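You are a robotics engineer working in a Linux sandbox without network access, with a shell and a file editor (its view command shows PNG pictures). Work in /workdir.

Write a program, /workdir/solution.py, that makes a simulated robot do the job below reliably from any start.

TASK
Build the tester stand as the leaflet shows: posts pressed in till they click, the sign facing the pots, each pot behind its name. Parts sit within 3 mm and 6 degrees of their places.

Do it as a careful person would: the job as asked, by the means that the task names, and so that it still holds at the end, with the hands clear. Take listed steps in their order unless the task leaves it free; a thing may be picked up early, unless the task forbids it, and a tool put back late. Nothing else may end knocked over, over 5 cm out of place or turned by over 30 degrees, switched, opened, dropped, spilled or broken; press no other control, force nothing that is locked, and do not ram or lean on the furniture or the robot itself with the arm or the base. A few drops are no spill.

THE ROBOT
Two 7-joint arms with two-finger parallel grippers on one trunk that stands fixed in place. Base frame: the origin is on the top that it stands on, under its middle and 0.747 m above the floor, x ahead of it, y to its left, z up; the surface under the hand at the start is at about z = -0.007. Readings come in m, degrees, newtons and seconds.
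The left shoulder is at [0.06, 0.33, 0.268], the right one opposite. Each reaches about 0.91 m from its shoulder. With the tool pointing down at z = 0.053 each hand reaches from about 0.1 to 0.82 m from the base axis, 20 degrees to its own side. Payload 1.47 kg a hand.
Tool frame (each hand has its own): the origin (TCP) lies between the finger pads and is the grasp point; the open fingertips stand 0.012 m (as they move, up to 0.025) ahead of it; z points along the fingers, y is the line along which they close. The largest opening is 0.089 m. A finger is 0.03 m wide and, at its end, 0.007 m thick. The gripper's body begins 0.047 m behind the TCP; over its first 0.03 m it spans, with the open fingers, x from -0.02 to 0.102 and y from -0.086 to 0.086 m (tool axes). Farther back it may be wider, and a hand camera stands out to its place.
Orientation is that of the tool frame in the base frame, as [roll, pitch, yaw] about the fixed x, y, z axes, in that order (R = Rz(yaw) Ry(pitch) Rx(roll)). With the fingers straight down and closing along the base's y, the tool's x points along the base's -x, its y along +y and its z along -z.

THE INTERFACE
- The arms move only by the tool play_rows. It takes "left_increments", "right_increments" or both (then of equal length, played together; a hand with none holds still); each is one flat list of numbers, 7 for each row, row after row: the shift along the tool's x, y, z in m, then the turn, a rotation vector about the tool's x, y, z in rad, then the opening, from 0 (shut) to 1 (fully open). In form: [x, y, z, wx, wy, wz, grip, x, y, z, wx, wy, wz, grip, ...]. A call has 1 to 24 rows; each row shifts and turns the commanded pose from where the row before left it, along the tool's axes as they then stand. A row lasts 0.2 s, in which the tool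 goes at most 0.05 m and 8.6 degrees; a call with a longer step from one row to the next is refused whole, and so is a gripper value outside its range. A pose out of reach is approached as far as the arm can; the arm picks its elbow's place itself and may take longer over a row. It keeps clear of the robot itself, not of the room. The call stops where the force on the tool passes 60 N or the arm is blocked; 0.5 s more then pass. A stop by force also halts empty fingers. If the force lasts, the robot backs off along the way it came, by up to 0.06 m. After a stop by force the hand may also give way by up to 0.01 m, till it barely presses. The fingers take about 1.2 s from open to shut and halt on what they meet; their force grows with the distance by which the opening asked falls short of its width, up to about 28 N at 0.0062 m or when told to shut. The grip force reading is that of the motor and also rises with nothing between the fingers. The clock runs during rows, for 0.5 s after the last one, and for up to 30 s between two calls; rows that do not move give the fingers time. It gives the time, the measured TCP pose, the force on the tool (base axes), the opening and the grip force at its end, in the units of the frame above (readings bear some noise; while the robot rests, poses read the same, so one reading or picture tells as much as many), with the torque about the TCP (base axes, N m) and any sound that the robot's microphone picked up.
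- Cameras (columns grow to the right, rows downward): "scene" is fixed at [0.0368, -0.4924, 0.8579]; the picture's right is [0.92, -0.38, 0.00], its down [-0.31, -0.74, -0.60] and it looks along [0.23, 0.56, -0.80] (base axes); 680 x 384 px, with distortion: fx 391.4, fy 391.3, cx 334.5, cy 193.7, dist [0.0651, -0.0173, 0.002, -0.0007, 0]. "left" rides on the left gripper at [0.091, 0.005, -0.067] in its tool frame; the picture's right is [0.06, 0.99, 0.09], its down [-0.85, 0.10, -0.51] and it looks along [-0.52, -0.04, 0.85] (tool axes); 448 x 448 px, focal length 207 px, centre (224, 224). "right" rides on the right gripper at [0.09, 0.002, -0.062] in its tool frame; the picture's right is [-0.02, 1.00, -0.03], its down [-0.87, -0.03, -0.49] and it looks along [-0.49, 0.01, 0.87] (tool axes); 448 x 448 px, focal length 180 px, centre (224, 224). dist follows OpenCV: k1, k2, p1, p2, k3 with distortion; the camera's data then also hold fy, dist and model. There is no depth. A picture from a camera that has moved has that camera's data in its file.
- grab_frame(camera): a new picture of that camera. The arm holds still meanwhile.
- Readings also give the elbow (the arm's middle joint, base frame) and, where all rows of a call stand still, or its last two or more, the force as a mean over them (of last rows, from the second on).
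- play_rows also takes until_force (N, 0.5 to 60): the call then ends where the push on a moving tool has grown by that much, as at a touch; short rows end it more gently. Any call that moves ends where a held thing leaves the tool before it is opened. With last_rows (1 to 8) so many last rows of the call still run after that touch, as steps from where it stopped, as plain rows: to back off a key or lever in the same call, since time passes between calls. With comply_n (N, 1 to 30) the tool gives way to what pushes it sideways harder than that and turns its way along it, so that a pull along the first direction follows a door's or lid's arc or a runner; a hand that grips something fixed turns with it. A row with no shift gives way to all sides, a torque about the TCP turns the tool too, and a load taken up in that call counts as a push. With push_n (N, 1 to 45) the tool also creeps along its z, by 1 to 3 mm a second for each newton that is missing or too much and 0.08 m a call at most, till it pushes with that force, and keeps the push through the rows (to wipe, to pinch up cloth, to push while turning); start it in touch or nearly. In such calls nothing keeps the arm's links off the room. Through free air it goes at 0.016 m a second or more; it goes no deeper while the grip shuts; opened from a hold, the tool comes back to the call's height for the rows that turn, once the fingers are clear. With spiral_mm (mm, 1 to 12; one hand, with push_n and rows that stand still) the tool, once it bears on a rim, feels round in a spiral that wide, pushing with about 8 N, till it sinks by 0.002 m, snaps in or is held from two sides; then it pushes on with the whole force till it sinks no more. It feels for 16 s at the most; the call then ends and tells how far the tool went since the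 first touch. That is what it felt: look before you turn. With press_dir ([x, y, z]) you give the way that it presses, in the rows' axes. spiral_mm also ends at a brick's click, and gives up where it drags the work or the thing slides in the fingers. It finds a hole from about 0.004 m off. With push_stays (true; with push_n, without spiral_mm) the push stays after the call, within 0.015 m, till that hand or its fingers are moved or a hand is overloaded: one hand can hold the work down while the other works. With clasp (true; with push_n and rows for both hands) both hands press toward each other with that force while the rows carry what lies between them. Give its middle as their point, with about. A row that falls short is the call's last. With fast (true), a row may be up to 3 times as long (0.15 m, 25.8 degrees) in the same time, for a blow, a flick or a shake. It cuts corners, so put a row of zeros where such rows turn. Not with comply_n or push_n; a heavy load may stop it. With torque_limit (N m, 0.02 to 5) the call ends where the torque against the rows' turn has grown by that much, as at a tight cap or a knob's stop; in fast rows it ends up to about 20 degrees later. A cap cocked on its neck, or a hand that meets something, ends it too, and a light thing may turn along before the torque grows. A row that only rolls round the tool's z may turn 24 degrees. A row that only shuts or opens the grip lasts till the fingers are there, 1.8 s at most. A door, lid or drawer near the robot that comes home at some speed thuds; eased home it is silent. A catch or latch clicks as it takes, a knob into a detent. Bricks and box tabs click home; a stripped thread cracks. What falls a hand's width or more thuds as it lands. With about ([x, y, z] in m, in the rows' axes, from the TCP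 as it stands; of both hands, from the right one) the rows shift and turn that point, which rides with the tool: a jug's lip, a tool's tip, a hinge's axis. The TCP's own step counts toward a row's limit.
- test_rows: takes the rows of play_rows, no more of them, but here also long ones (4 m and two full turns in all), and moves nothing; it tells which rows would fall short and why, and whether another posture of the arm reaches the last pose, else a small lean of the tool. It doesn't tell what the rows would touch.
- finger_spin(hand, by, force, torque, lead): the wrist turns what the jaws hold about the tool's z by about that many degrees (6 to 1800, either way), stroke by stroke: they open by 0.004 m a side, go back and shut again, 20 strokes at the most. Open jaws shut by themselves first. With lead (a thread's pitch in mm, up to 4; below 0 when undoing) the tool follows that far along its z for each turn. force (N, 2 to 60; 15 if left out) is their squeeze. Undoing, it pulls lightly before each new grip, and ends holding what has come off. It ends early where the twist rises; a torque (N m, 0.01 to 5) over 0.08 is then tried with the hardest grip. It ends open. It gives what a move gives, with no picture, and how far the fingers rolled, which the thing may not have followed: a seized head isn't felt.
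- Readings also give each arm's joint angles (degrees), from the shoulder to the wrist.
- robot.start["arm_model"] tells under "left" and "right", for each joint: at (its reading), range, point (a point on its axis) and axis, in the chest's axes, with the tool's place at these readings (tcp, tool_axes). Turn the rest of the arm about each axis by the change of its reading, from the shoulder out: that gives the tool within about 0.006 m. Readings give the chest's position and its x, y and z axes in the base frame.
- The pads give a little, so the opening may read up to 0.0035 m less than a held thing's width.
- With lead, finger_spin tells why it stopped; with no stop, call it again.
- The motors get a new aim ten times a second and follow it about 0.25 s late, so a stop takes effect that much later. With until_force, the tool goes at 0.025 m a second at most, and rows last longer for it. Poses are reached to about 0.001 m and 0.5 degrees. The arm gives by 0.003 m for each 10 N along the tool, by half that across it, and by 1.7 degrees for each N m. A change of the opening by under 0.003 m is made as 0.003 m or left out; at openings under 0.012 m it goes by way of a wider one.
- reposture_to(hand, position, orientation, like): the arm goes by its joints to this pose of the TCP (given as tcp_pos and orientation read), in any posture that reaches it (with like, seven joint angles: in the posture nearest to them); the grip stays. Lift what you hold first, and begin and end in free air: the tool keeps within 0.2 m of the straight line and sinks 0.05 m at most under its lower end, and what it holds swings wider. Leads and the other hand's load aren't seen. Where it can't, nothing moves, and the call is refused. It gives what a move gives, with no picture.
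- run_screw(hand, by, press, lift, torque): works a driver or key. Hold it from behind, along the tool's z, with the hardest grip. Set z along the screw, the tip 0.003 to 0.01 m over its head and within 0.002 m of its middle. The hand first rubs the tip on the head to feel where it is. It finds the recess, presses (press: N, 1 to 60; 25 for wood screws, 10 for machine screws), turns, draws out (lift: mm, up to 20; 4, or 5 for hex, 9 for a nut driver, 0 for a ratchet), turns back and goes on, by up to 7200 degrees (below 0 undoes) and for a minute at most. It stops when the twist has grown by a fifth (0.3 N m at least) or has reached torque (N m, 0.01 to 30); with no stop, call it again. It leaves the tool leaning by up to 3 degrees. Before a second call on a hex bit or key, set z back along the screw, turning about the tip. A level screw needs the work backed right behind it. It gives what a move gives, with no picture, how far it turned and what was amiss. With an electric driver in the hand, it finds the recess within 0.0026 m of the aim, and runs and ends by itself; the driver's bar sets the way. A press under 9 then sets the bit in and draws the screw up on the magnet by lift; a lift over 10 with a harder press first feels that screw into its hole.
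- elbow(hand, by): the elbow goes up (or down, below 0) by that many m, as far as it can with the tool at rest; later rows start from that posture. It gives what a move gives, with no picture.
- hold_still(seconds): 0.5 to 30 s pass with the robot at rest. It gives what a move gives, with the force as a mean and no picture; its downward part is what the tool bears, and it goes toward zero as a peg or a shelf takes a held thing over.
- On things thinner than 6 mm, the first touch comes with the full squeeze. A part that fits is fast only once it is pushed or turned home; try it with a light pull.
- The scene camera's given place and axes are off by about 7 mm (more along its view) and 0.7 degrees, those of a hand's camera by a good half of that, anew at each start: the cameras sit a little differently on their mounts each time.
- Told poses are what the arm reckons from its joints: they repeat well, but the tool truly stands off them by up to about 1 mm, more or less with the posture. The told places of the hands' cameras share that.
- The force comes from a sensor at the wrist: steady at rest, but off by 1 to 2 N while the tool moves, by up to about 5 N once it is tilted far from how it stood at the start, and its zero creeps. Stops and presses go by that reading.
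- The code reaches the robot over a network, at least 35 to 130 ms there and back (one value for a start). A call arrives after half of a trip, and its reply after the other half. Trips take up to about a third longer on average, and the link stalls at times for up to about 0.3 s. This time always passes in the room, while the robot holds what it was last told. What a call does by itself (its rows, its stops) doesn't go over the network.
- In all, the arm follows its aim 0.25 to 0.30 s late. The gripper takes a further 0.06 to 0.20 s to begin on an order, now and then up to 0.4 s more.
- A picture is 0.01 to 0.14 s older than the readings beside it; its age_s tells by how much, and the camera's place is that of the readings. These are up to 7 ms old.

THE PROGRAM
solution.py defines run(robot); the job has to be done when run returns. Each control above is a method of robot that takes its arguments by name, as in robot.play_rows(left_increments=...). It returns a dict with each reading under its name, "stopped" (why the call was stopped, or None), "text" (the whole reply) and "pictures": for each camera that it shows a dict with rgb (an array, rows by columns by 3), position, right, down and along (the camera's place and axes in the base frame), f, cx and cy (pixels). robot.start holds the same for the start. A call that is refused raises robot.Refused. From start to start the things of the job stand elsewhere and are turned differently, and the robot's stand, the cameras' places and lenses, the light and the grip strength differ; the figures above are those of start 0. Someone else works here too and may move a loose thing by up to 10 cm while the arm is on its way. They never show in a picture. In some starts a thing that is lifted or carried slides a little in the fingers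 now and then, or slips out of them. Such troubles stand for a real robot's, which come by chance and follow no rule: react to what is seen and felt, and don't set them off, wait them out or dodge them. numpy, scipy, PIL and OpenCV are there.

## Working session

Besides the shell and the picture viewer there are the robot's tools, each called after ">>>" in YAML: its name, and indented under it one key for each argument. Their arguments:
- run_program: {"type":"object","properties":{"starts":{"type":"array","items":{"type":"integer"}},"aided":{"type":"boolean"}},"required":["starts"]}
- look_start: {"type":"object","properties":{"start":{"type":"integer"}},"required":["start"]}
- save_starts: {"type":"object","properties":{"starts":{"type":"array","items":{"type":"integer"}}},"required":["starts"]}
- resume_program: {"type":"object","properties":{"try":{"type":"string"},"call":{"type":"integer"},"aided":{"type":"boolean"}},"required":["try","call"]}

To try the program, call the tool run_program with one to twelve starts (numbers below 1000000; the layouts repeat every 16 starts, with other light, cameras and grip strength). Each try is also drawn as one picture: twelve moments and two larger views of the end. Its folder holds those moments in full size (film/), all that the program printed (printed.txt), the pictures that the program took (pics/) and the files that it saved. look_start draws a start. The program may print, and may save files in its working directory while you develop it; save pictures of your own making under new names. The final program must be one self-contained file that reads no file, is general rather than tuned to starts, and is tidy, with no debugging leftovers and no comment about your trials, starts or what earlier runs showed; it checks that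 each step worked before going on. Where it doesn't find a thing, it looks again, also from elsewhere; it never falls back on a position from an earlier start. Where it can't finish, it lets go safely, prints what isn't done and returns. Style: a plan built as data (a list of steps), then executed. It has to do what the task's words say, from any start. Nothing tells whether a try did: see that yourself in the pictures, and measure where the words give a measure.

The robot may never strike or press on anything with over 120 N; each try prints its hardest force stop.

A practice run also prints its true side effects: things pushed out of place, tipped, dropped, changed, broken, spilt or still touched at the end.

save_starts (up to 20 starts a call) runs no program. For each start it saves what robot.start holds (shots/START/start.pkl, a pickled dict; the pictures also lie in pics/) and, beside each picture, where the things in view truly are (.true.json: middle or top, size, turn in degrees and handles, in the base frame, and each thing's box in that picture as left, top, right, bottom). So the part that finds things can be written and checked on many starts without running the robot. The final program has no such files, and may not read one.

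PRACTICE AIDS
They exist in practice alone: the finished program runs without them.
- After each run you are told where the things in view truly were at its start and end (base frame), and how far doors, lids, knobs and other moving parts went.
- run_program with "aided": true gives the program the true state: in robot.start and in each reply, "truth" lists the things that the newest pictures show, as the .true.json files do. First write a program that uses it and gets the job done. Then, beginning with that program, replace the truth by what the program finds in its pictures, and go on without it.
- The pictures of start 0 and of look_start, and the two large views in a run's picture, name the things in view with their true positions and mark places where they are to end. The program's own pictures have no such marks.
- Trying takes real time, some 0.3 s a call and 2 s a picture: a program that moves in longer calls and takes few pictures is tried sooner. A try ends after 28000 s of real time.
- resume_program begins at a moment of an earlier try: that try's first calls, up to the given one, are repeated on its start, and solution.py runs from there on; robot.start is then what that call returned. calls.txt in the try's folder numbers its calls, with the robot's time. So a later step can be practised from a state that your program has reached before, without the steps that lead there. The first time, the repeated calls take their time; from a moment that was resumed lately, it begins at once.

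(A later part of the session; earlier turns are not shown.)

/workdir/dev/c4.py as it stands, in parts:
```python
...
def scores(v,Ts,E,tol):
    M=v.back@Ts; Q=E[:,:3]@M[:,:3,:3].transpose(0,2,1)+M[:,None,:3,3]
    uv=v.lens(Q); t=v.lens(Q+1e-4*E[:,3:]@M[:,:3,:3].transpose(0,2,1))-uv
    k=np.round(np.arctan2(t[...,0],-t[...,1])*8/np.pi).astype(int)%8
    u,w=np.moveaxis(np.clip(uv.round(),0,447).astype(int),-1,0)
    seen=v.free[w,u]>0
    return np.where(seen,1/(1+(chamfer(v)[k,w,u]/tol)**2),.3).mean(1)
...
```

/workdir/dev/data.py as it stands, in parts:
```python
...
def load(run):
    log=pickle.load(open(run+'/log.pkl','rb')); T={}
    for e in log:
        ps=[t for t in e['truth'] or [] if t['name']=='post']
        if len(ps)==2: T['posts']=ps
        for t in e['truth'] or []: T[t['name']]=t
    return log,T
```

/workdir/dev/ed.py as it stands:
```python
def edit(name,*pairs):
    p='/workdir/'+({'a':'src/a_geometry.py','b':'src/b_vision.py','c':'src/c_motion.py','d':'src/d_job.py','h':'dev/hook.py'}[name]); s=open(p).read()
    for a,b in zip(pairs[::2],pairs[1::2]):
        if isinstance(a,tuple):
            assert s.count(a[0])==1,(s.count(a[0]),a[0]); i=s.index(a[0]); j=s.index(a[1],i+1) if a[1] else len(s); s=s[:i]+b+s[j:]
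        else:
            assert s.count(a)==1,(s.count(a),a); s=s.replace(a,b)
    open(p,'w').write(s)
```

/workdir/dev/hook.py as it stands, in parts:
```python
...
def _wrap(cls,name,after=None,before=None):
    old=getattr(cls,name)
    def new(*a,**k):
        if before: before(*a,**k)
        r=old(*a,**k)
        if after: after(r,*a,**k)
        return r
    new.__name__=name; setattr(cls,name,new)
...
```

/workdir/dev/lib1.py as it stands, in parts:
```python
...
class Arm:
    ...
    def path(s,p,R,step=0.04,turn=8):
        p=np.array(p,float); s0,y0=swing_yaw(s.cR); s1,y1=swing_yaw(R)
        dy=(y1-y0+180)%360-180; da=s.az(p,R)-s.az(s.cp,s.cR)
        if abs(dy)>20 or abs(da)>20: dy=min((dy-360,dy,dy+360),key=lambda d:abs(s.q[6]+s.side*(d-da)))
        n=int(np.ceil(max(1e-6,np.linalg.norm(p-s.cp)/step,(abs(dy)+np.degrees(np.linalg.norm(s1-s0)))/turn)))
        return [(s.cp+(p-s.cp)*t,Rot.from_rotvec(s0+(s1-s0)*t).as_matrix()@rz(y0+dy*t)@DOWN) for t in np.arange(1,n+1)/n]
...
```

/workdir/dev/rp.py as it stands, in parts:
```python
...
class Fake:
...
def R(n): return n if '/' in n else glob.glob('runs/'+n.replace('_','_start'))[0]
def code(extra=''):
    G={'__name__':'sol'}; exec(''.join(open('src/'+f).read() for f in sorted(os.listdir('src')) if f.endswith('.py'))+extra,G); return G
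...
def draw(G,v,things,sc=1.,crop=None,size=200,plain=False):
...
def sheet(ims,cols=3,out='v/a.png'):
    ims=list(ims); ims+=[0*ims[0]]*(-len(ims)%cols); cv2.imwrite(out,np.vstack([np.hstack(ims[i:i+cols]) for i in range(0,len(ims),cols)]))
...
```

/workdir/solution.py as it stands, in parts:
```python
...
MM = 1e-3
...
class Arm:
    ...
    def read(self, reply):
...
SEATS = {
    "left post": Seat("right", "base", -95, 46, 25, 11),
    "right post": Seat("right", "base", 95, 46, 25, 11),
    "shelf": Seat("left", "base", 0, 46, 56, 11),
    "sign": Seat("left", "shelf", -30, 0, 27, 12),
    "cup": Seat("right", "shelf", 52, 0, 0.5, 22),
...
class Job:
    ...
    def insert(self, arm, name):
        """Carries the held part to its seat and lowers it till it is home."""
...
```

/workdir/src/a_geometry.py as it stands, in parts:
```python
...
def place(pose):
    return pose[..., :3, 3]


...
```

View /workdir/v/a.png

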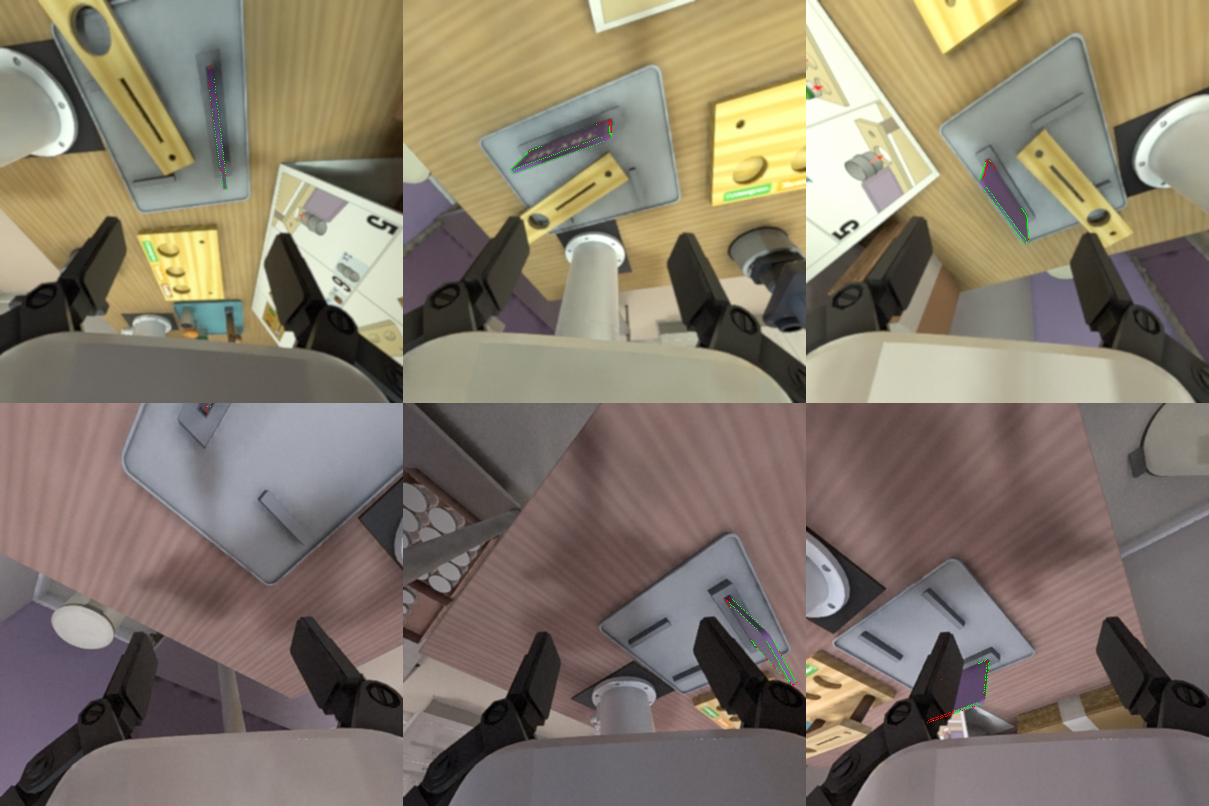

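```bash
cd /workdir && export OPENBLAS_NUM_THREADS=1 && python3 - <<'E'
import sys; sys.path.insert(0,'dev')
from ed import edit
edit('b','best.append(poses[scores.argmax()])','best.append(poses[scores.argmax()].copy())','400000 // len(turns)','250000 // len(turns)')
edit('d','''            self.seats[pot] = SEATS[pot]._replace(x=x)
''','''            self.seats[pot] = SEATS[pot]._replace(x=x)
        self.sightings.clear()
''')
edit('h',"_wrap(Job,'__init__'","""_META=[]
def _meta(r,a):
    j=_S['job']; _META.append(dict(i=len(_LOG)-1,n=_S['n'],hand=a.name,tool=a.pose,opening=a.opening,mount=a.mount,things={k:t.pose for k,t in j.things.items() if k in j.parts and k not in j.lost},load=a.load and a.load.pose,name=_S.get('name'),table=j.table,scale=j.parts and j.parts['base'].k/MM))
_wrap(Arm,'view',_meta)
_wrap(Job,'mount',None,lambda j,n:_S.update(name=n))
_wrap(Job,'__init__'""","_pk.dump((robot.start,_LOG),open('log.pkl','wb'));","_pk.dump((robot.start,_LOG),open('log.pkl','wb')); _pk.dump(_META,open('meta.pkl','wb'));")
E
cat >> dev/rp.py <<'E'
class Run:
    "Run(G,'015_1'): .meta[i] (hand,tool,things,load,name,truth), .view(i), .parts, .things(i)"
    def __init__(s,G,run):
        s.G=G; s.dir=R(run); s.start,s.log=pickle.load(open(s.dir+'/log.pkl','rb')); s.meta=pickle.load(open(s.dir+'/meta.pkl','rb'))
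        for m in s.meta: m['truth']=s.log[m['i']][2].get('truth')
        k=s.scale=s.meta[-1]['scale']; s.table=s.meta[-1]['table']; g=lambda n:G[n]
        s.parts={'base':g('Base')(k),'shelf':g('Shelf')(k),'sign':g('Sign')(k),'lemongrass pot':g('Pot')(k,g('GREEN')),'cup':g('Cup')(k,g('GREY')),**dict.fromkeys(g('WARM_POTS'),g('Pot')(k,g('ORANGE_BROWN'))),**dict.fromkeys(g('POSTS'),g('Post')(k,g('DARK_BROWN'))),**dict.fromkeys(g('HOLDERS'),g('Holder')(k))}
    def view(s,i):
        m=s.meta[i]; p=s.log[m['i']][2]['pictures'][m['hand']]
        return s.G['View']({**p,'rgb':cv2.imdecode(p['rgb'],1)},m['tool'],m['opening'],m['mount'])
    def things(s,i,*no): return {k:s.G['Thing'](s.parts[k],T) for k,T in s.meta[i]['things'].items() if k not in no and k in s.parts}
    def true(s,i,name,near):
        TN={'left post':'post','right post':'post','shelf':'top shelf','cup':'spatula cup','base':'tester stand base'}
        c=[t for t in s.meta[i]['truth'] or [] if t['name']==TN.get(name,name.replace(' pot',' tester'))]
        return min(c,key=lambda t:np.linalg.norm(near-t['centre'])) if c else None
def runs(pat): return sorted(os.path.dirname(f) for f in glob.glob('runs/%s*/meta.pkl'%pat))
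E
cat > dev/mkmeta.py <<'E'
import sys; sys.path.insert(0,'dev')
from rp import *
for d in sys.argv[1:]:
    if os.path.exists(d+'/log.pkl'):
        G={'__name__':'sol'}; exec(open(d+'/solution.py').read().split('# ======== dev hook')[0]+open('dev/hook.py').read(),G)
        with contextlib.redirect_stdout(io.StringIO()):
            try: G['run'](Fake(d))
            except End: pass
        pickle.dump(G['_META'],open(d+'/meta.pkl','wb')); print(d,len(G['_META']),flush=True); del G
E
ls -d runs/012* runs/013* runs/015* | xargs -P2 -n1 python3 dev/mkmeta.py | tr '\n' ' '
```

```text
runs/012_start13 119 runs/012_start3 127 runs/013_start2 31 runs/013_start0 135 runs/013_start6 121 runs/013_start4 116 runs/013_start7 46 runs/013_start8 111 runs/015_start1 110 runs/015_start10 155 runs/015_start12 121 runs/015_start14 113 runs/015_start15 112 runs/015_start16 114 runs/015_start2 111 runs/015_start4 114 runs/015_start9 119 runs/015_start7 72 
```

```bash
cd /workdir && export OPENBLAS_NUM_THREADS=1 && cat >> dev/rp.py <<'E'
def carries(r):
    "(name, first view, last own view before any correction, side view or None, true slide in the tool frame mm, true tilt - believed tilt)"
    G=r.G; M=r.meta; inv=np.linalg.inv
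    for i,m in enumerate(M):
        if m['load'] is not None and M[i-1]['load'] is None and M[i-1]['hand']==m['hand']:
            j=i
            while j+1<len(M) and M[j+1]['load'] is not None and M[j+1]['hand']==m['hand'] and j<i+2: j+=1
            if j==i: continue
            t=[r.true(k,m['name'],(M[k]['tool']@m['load'])[:3,3]) for k in (i,j)]
            if None in t: continue
            d=G['apply'](inv(M[j]['tool']),t[1]['centre'])-G['apply'](inv(m['tool']),t[0]['centre'])
            yield m['name'],i,j,(j+1 if j+1<len(M) and M[j+1]['hand']!=m['hand'] else None),d*1e3,min(t[1]['tilt'],180-t[1]['tilt'])
E
python3 -c "
import sys; sys.path.insert(0,'dev')
from rp import *
G=code(); globals().update(G)
ims=[]
for run,j0 in (('015_14',27),('015_16',38),('015_7',27),('015_7',39),('015_10',41),('015_12',38)):
    r=Run(G,run)
    for name,i,j,s,d,tilt in carries(r):
        if j==j0:
            print(run,name,d,tilt)
            for k in (i,j):
                T=r.meta[k]['tool']@r.meta[i]['load']; ims.append(draw(G,r.view(k),[(r.parts[name],T)],1.9,place(T),160))
sheet(ims,4)
"
```

```text
015_14 left post [-0.4  0.5  0.1] 0
015_16 right post [ 0.9 -0.6 -0.6] 1
015_7 left post [ 0.9  0.7 -0.4] 0
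015_7 right post [-1.   0.1 -0.4] 1
015_12 right post [-1.2  0.2 -0.4] 1
```

View /workdir/v/a.png

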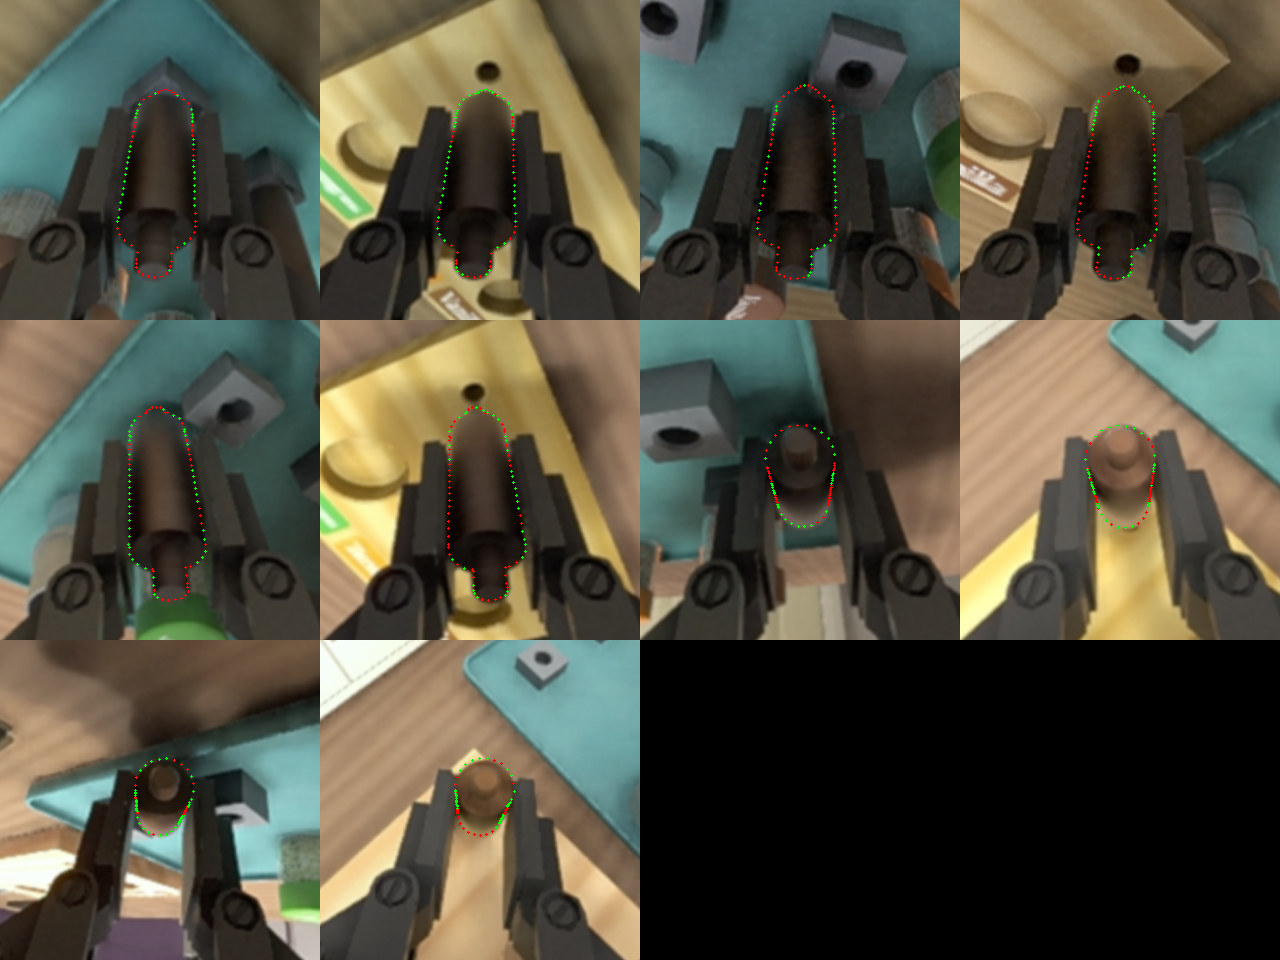

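```bash
cd /workdir && cat mk.sh && wc -l src/*.py dev/*.py && ls
```

```text
#!/bin/sh
# mk.sh [final]
cd /workdir; cat src/a_geometry.py src/b_vision.py src/c_motion.py src/d_job.py > solution.py
[ "$1" = final ] || cat dev/hook.py >> solution.py
python3 -c "exec(open('solution.py').read())" && wc -l solution.py
   368 src/a_geometry.py
   399 src/b_vision.py
   340 src/c_motion.py
   525 src/d_job.py
    38 dev/c1.py
     9 dev/c2.py
    25 dev/c3.py
    53 dev/c4.py
    10 dev/data.py
     5 dev/dump.py
    20 dev/e1.py
    21 dev/e2.py
    14 dev/e3.py
    26 dev/e4.py
    60 dev/e5.py
     8 dev/ed.py
    80 dev/hook.py
     1 dev/k13.py
    39 dev/lib0.py
    67 dev/lib1.py
     9 dev/mkmeta.py
    17 dev/r1.py
    16 dev/r2.py
    86 dev/rp.py
    26 dev/s1.py
  1518 dev/sol_v1.py
    37 dev/t1.py
    12 dev/t2.py
    13 dev/t3.py
    19 dev/t4.py
    28 dev/t5.py
    19 dev/t6.py
    76 dev/vis1.py
  3984 total
dev
mk.sh
mont.py
pics
runs
shots
solution.py
src
start0
tt.py
v
```

```bash
cd /workdir && cat src/a_geometry.py
```

```text
"""Builds the tester stand: two posts, the top shelf, the sign, the cup and three pots.

Every part is found by fitting its outline to pictures of the hand cameras, which are first
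calibrated on the stand's base. PLAN, at the end of the file, lists the steps.
"""
import itertools
from collections import namedtuple
from functools import cached_property

import cv2
import numpy as np
from numpy.linalg import inv, norm
from scipy.optimize import least_squares
from scipy.spatial.transform import Rotation

MM = 1e-3
DEG = np.pi / 180
UP = np.array([0.0, 0.0, 1.0])


# ---------------------------------------------------------------- poses (4 x 4 matrices)

def frame(axes, origin):
    pose = np.eye(4)
    pose[:3, :3], pose[:3, 3] = axes[:3, :3], origin
    return pose


def shift(x, y, z):
    return frame(np.eye(3), (x, y, z))


def twist(x):
    """The pose of a shift x[:3] and a rotation vector x[3:6]."""
    return frame(cv2.Rodrigues(np.asarray(x[3:6], float))[0], x[:3])


def rx(degrees):
    return twist([0, 0, 0, degrees * DEG, 0, 0])


def ry(degrees):
    return twist([0, 0, 0, 0, degrees * DEG, 0])


def rz(degrees):
    return twist([0, 0, 0, 0, 0, degrees * DEG])


def apply(pose, points):
    """Points carried by a pose, or by each of a stack of poses."""
    moved = np.asarray(points) @ np.swapaxes(pose[..., :3, :3], -1, -2)
    return moved + (pose[:3, 3] if pose.ndim == 2 else pose[:, None, :3, 3])


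def place(pose):
    return pose[..., :3, 3]


def raised(pose, height):
    return shift(0, 0, height) @ pose


def unit(vector):
    return vector / (norm(vector, axis=-1, keepdims=True) + 1e-12)


def heading(vector):
    return np.arctan2(vector[1], vector[0]) / DEG


def wrap(degrees):
    return (degrees + 180) % 360 - 180


def angle(a, b):
    return np.arctan2(norm(np.cross(a, b)), np.dot(a, b)) / DEG


def swing(a, b):
    """The rotation vector of the shortest turn from direction a to direction b."""
    return unit(np.cross(a, b)) * angle(a, b) * DEG


def aligned(pose, axis, direction):
    """The pose turned about its origin till the given axis has that direction."""
    return frame(twist([0, 0, 0, *swing(pose[:3, axis], direction)]) @ pose, place(pose))


def grid(*axes):
    return np.stack(np.meshgrid(*axes, indexing="ij"), -1).reshape(-1, len(axes)).astype(float)


def span(low, high, step):
    return np.linspace(low, high, int(np.ceil((high - low) / step - 1e-6)) + 1)


def spread(turns, origins):
    """The stack of poses with each of the turns at each of the origins."""
    poses = np.tile(np.asarray(turns), (len(origins), 1, 1))
    poses[:, :3, 3] += np.repeat(origins, len(turns), 0)
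    return poses


# ---------------------------------------------------------------- shapes
# An edge is a row of six numbers: a point and the direction in which the edge runs there.

def line(a, b, trim=1.5 * MM):
    a, b = np.array(a, float), np.array(b, float)
    length, along = norm(b - a), unit(b - a)
    trim = min(trim, length / 3)
    t = span(trim, length - trim, 2.5 * MM)[:, None]
    return np.c_[a + t * along, 0 * t + along]


def ring(x, y, z, radius):
    a = np.linspace(0, 2 * np.pi, max(16, int(radius * 2.4 / MM)), endpoint=False)
    return np.c_[x + radius * np.cos(a), y + radius * np.sin(a), z + 0 * a, -np.sin(a), np.cos(a), 0 * a]


def rectangle(x, y, z, a, b, trim=1.5 * MM):
    ends = [(x - a, y - b, z), (x + a, y - b, z), (x + a, y + b, z), (x - a, y + b, z)]
    return np.vstack([line(ends[i - 1], ends[i], trim) for i in range(4)])


def facing(edges, eye):
    """How squarely the outer wall under each edge of a level outline faces the eye."""
    to_eye = unit(eye - edges[:, :3])
    return to_eye[:, 0] * edges[:, 4] - to_eye[:, 1] * edges[:, 3]


def box_corners(boxes):
    return np.vstack([grid(*box.T) for box in boxes])


def box_gaps(boxes, points):
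    """The least distance of the points from each box, below 0 where one lies inside."""
    if not len(points):
        return np.ones(len(boxes))
    out = np.maximum(boxes[:, None, 0] - points, points - boxes[:, None, 1])
    return (norm(np.maximum(out, 0), axis=2) + np.minimum(out.max(2), 0)).min(1)


def boxes_hide(boxes, eye, points):
    t = (boxes[:, :, None] - eye) / (points - eye + 1e-12)
    enter, leave = t.min(1).max(2), t.max(1).min(2)
    return ((enter < leave) & (enter < 1) & (enter > 0)).any(0)


Tint = namedtuple("Tint", "hue saturation value")
WOOD = Tint((15, 75), (0.2, 0.9), (0.1, 1))
DARK_BROWN = Tint((-5, 50), (0.25, 1), (0.06, 0.5))
ORANGE_BROWN = Tint((5, 50), (0.42, 1), (0.1, 1))
GREEN = Tint((75, 145), (0.33, 1), (0.08, 1))
PURPLE = Tint((245, 370), (0.13, 1), (0.06, 1))
TEAL = Tint((155, 215), (0.22, 1), (0.08, 1))
GREY = Tint((0, 360), (0, 0.33), (0.05, 0.85))


class Round:
    """A turned part: cylinders (bottom, top, radius) along z, about its middle."""
    sections = ()
    shows_top = True
    reversible = False
    along_mm = (0,)

    def __init__(self, scale, tint):
        self.tint, self.k = tint, scale * MM
        self.cylinders = np.array(self.sections) * scale * MM
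        self.half = self.cylinders[-1, 1]
        self.radius = self.cylinders[:, 2].max()
        self.cloud = np.vstack([ring(0, 0, z, r)[::2, :3] for low, high, r in self.cylinders
                                for z in span(low, high, 5 * MM)]
                               + [ring(0, 0, self.half, self.cylinders[-1, 2] * k)[::2, :3] for k in (0.3, 0.65)])
        self.skin = np.array(self.skin_mm) * scale * MM
        self.width = self.width_mm * scale * MM
        self.core = grid([0], [0], np.linspace(-0.6, 0.6, 5) * self.half)
        self.same = np.array([rz(a) for a in range(0, 360, 10)])

    def hides(self, eye, points, beyond=1.0):
        d, hidden = points - eye + 1e-12, np.zeros(len(points), bool)
        a, b = (d[:, :2] ** 2).sum(1), d[:, :2] @ eye[:2]
        for low, high, radius in self.cylinders + np.array([0.25, -0.25, -0.25]) * MM:
            root = np.sqrt(np.maximum(b * b - a * (eye[:2] @ eye[:2] - radius ** 2), 0))
            caps = (np.array([[low], [high]]) - eye[2]) / d[:, 2]
            enter, leave = np.maximum((-b - root) / a, caps.min(0)), np.minimum((root - b) / a, caps.max(0))
            hidden |= (enter < leave) & (enter < beyond) & (enter > 0)
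        return hidden

    def edges(self, eye):
        edges = []
        for low, high, radius in self.cylinders:
            edges += [ring(0, 0, low, radius), ring(0, 0, high, radius)]
            for side in (-1, 1) if norm(eye[:2]) > 1.3 * radius else ():
                a = heading(eye) * DEG + side * np.arccos(radius / norm(eye[:2]))
                x, y = radius * np.cos(a), radius * np.sin(a)
                edges.append(line((x, y, low), (x, y, high)))
        edges = np.vstack(edges)
        top = self.shows_top & (edges[:, 2] > self.half - 1e-6) & (eye[2] > self.half)
        return edges[top | ~self.hides(eye, edges[:, :3], np.inf)]


class Post(Round):
    sections = ((-35.7, -24.5, 4.3), (-24.5, 24.5, 10.7), (24.5, 35.7, 4.3))
    skin_mm = ((0, 0, 0), (0, 0, -17), (0, 0, 17), (0, 0, -8), (0, 0, 8))
    width_mm = 22
    tips_mm = (-6, 1, -13, 8, 13)
    corners_mm = ((19, 0), (13, 0), (6, 0), (-2, 0.3), (-10, 0.6), (-17, 1.2), (24, 1.5), (30, 3))
    shows_top = False
    reversible = True


class Cup(Round):
    sections = ((-22.2, -0.3, 17.8), (-0.3, 2.6, 21.2), (2.6, 22.2, 18.9))
    skin_mm = ((0, 0, 12), (11, 0, 12), (-11, 0, 12), (0, 11, 12), (0, -11, 12), (0, 0, -10))
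    width_mm = 38.6
    tips_mm = (6, 10)
    corners_mm = ((18, 0), (12, 0.5))


class Pot(Round):
    sections = ((-19.2, 7, 21), (7, 19.5, 21.7))
    skin_mm = ((17, 0, 17), (-17, 0, 17), (9, 15, 17), (9, -15, 17), (-9, 15, 17), (-9, -15, 17))
    width_mm = 43.2
    tips_mm = (0, 6)
    corners_mm = ((14, 0), (8, 0), (19, 0.5))


class Board:
    """A flat part: boxes about its middle, with holes and prints in its top."""
    tint = WOOD
    boxes_mm = holes_mm = prints_mm = skin_mm = ()
    core = np.zeros((1, 3))
    same = np.eye(4)[None]
    reversible = False

    def __init__(self, scale):
        k = self.k = scale * MM
        self.boxes = np.array(self.boxes_mm) * k
        a, b, self.half = self.boxes[0, 1]
        self.width = 2 * b
        self.skin = np.array(self.skin_mm) * k
        self.cloud = np.vstack([grid(*[span(low, high, self.grain) for low, high in box.T]) for box in self.boxes])
        self.outline = rectangle(0, 0, self.half, a, b)
        self.marks = np.vstack(
            [np.zeros((0, 6))] + [ring(x * k, y * k, self.half, r * k) for x, y, r in self.holes_mm]
            + [rectangle(x * k, y * k, self.half, p * k, q * k, 3 * MM) for x, y, p, q in self.prints_mm])

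    def hides(self, eye, points):
        return boxes_hide(self.boxes, eye, points)

    def edges(self, eye):
        wall = facing(self.outline, eye)
        return np.vstack([self.outline[(wall < 0.02) | (wall > 0.2)], self.marks])


class Base(Board):
    """x runs along the row of pots, to the right of someone who reads the names; y away from them."""
    grain = 9 * MM
    boxes_mm = (((-125, -78, -9), (125, 78, 9)),)
    holes_mm = ((-95, 46, 5.2), (95, 46, 5.2))
    recesses_mm = ((-75, -26, 23.4), (0, -26, 23.4), (75, -26, 23.4))
    prints_mm = ((-75, -64, 33.7, 9.8), (0, -64, 33.7, 9.8), (75, -64, 33.7, 9.8))
    skin_mm = grid((-112, -37, 37, 112), (-30, 10), [9])

    def edges(self, eye):
        rims = np.vstack([ring(x, y, self.half, r) for x, y, r in np.array(self.recesses_mm) * self.k])
        return np.vstack([super().edges(eye), rims[facing(rims, eye) > 0]])


class Shelf(Board):
    grain = 6 * MM
    boxes_mm = (((-115, -26, -6), (115, 26, 6)),)
    holes_mm = ((52, 0, 19), (-95, 0, 5.4), (95, 0, 5.4))
    prints_mm = ((-30, 0, 40.8, 3.3),)
    skin_mm = grid((-100, -60, -20, 20, 85), (-16, 16), [6])
    along_mm = (0, -20, 20, -40, 40, -60, 60, -80, 80)
    tips_mm = (-4.5,)


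class Holder(Board):
    """One of the blocks on the tray in which the posts are kept."""
    tint = GREY
    grain = 3 * MM
    boxes_mm = (((-13, -13, -8), (13, 13, 8)),)
    holes_mm = ((0, 0, 5.5),)
    skin_mm = grid((-8, 8), (-8, 8), [8])


class Sign(Board):
    """Stands in its x-z plane, with the tab below and the lettering toward -y."""
    tint = PURPLE
    grain = 6 * MM
    boxes_mm = (((-60, -2.5, -27), (60, 2.5, 39)), ((-40, -2.5, -39), (40, 2.5, -27)))
    skin_mm = grid((0, -48, 48), [0], (10, -12, 29))
    along_mm = (0, -20, 20)
    tips_mm = (6,)
    rim_mm = (((53, 39), (-53, 39)), ((-60, 32), (-60, -27)), ((-60, -27), (-40, -27)),
              ((40, -27), (60, -27)), ((60, -27), (60, 32)))

    def edges(self, eye):
        edges = np.vstack([line((a[0], 0, a[1]), (b[0], 0, b[1])) for a, b in np.array(self.rim_mm) * self.k])
        to_eye = eye - edges[:, :3]
        rim_in_view = to_eye[:, 0] * edges[:, 5] - to_eye[:, 2] * edges[:, 3] > 0
        near = np.array([0, np.copysign(self.width / 2, eye[1]), 0, 0, 0, 0])
        edges = [edges[rim_in_view] - near, edges[rim_in_view | (abs(eye[1]) > 3 * self.width)] + near]
        for side in (-1, 1):
            corner = np.array([52 * side, 0, 31]) * self.k
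            out = side * unit(np.cross((0, 1, 0), eye - corner))
            if out[2] > -0.2:
                edges.append([(*(corner + 8 * self.k * out + (0, y * MM, 0)), 0, 1, 0) for y in span(-1, 1, 0.4)])
        return np.vstack(edges)


class Obstacle:
    """Points to keep off."""

    def __init__(self, cloud):
        self.cloud = cloud

    def hides(self, eye, points):
        return np.zeros(len(points), bool)


def leaflet_points(across, up):
    """Points on the leaflet, which leans back from its foot along x; in shares of its width and height."""
    return apply(rx(-35), grid(across, [0], up) * (0.43, 0, 0.35))


Thing = namedtuple("Thing", "part pose")


def cloud_of(things):
    return np.vstack([np.zeros((0, 3))] + [apply(pose, part.cloud) for part, pose in things])


FULL_OPENING = 0.0887
FINGER_BOXES = 6


def fingertip(opening):
    """How far the fingertips stand ahead of the TCP: they swing forward as they shut."""
    return np.sqrt(0.055 ** 2 - (opening / 2 - 0.0089) ** 2) - 0.0305


def hand_boxes(opening):
    """The hand as boxes in the tool frame: fingers first, then links, body, camera and wrist."""
    h, t = opening / 2 / MM, fingertip(opening) / MM
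    halves = np.array([((-11, h, t - 5), (11, h + 6.5, t)), ((-16, h, t - 41), (16, h + 6.5, t - 3.5)),
                       ((-9, h, t - 41), (9, h + 9.5, t - 9)), ((-16, h, t - 56), (16, h + 16, t - 39)),
                       ((-16, min(h, 20), t - 75), (16, h + 30, t - 54))])
    mirrored = np.sort(halves * (1, -1, 1), axis=1)
    wide = max(56, h + 42)
    body = [((-21, -wide, -100), (21, wide, -47)), ((-60, -56, -150), (40, 56, -77)),
            ((66, -25, -115), (122, 25, -47)), ((20, -15, -135), (100, 15, -85)), ((-50, -50, -290), (50, 50, -150))]
    return np.vstack([np.stack([halves, mirrored], 1).reshape(-1, 2, 3), body]) * MM


class Hand:
    """A hand as the other one sees it and has to keep clear of it."""

    def __init__(self, opening):
        self.boxes = hand_boxes(opening) + np.array([[-MM], [MM]])
        self.cloud = np.vstack([grid(*[span(low, high, 0.02) for low, high in box.T]) for box in self.boxes])

    def hides(self, eye, points):
        return boxes_hide(self.boxes, eye, points)
```

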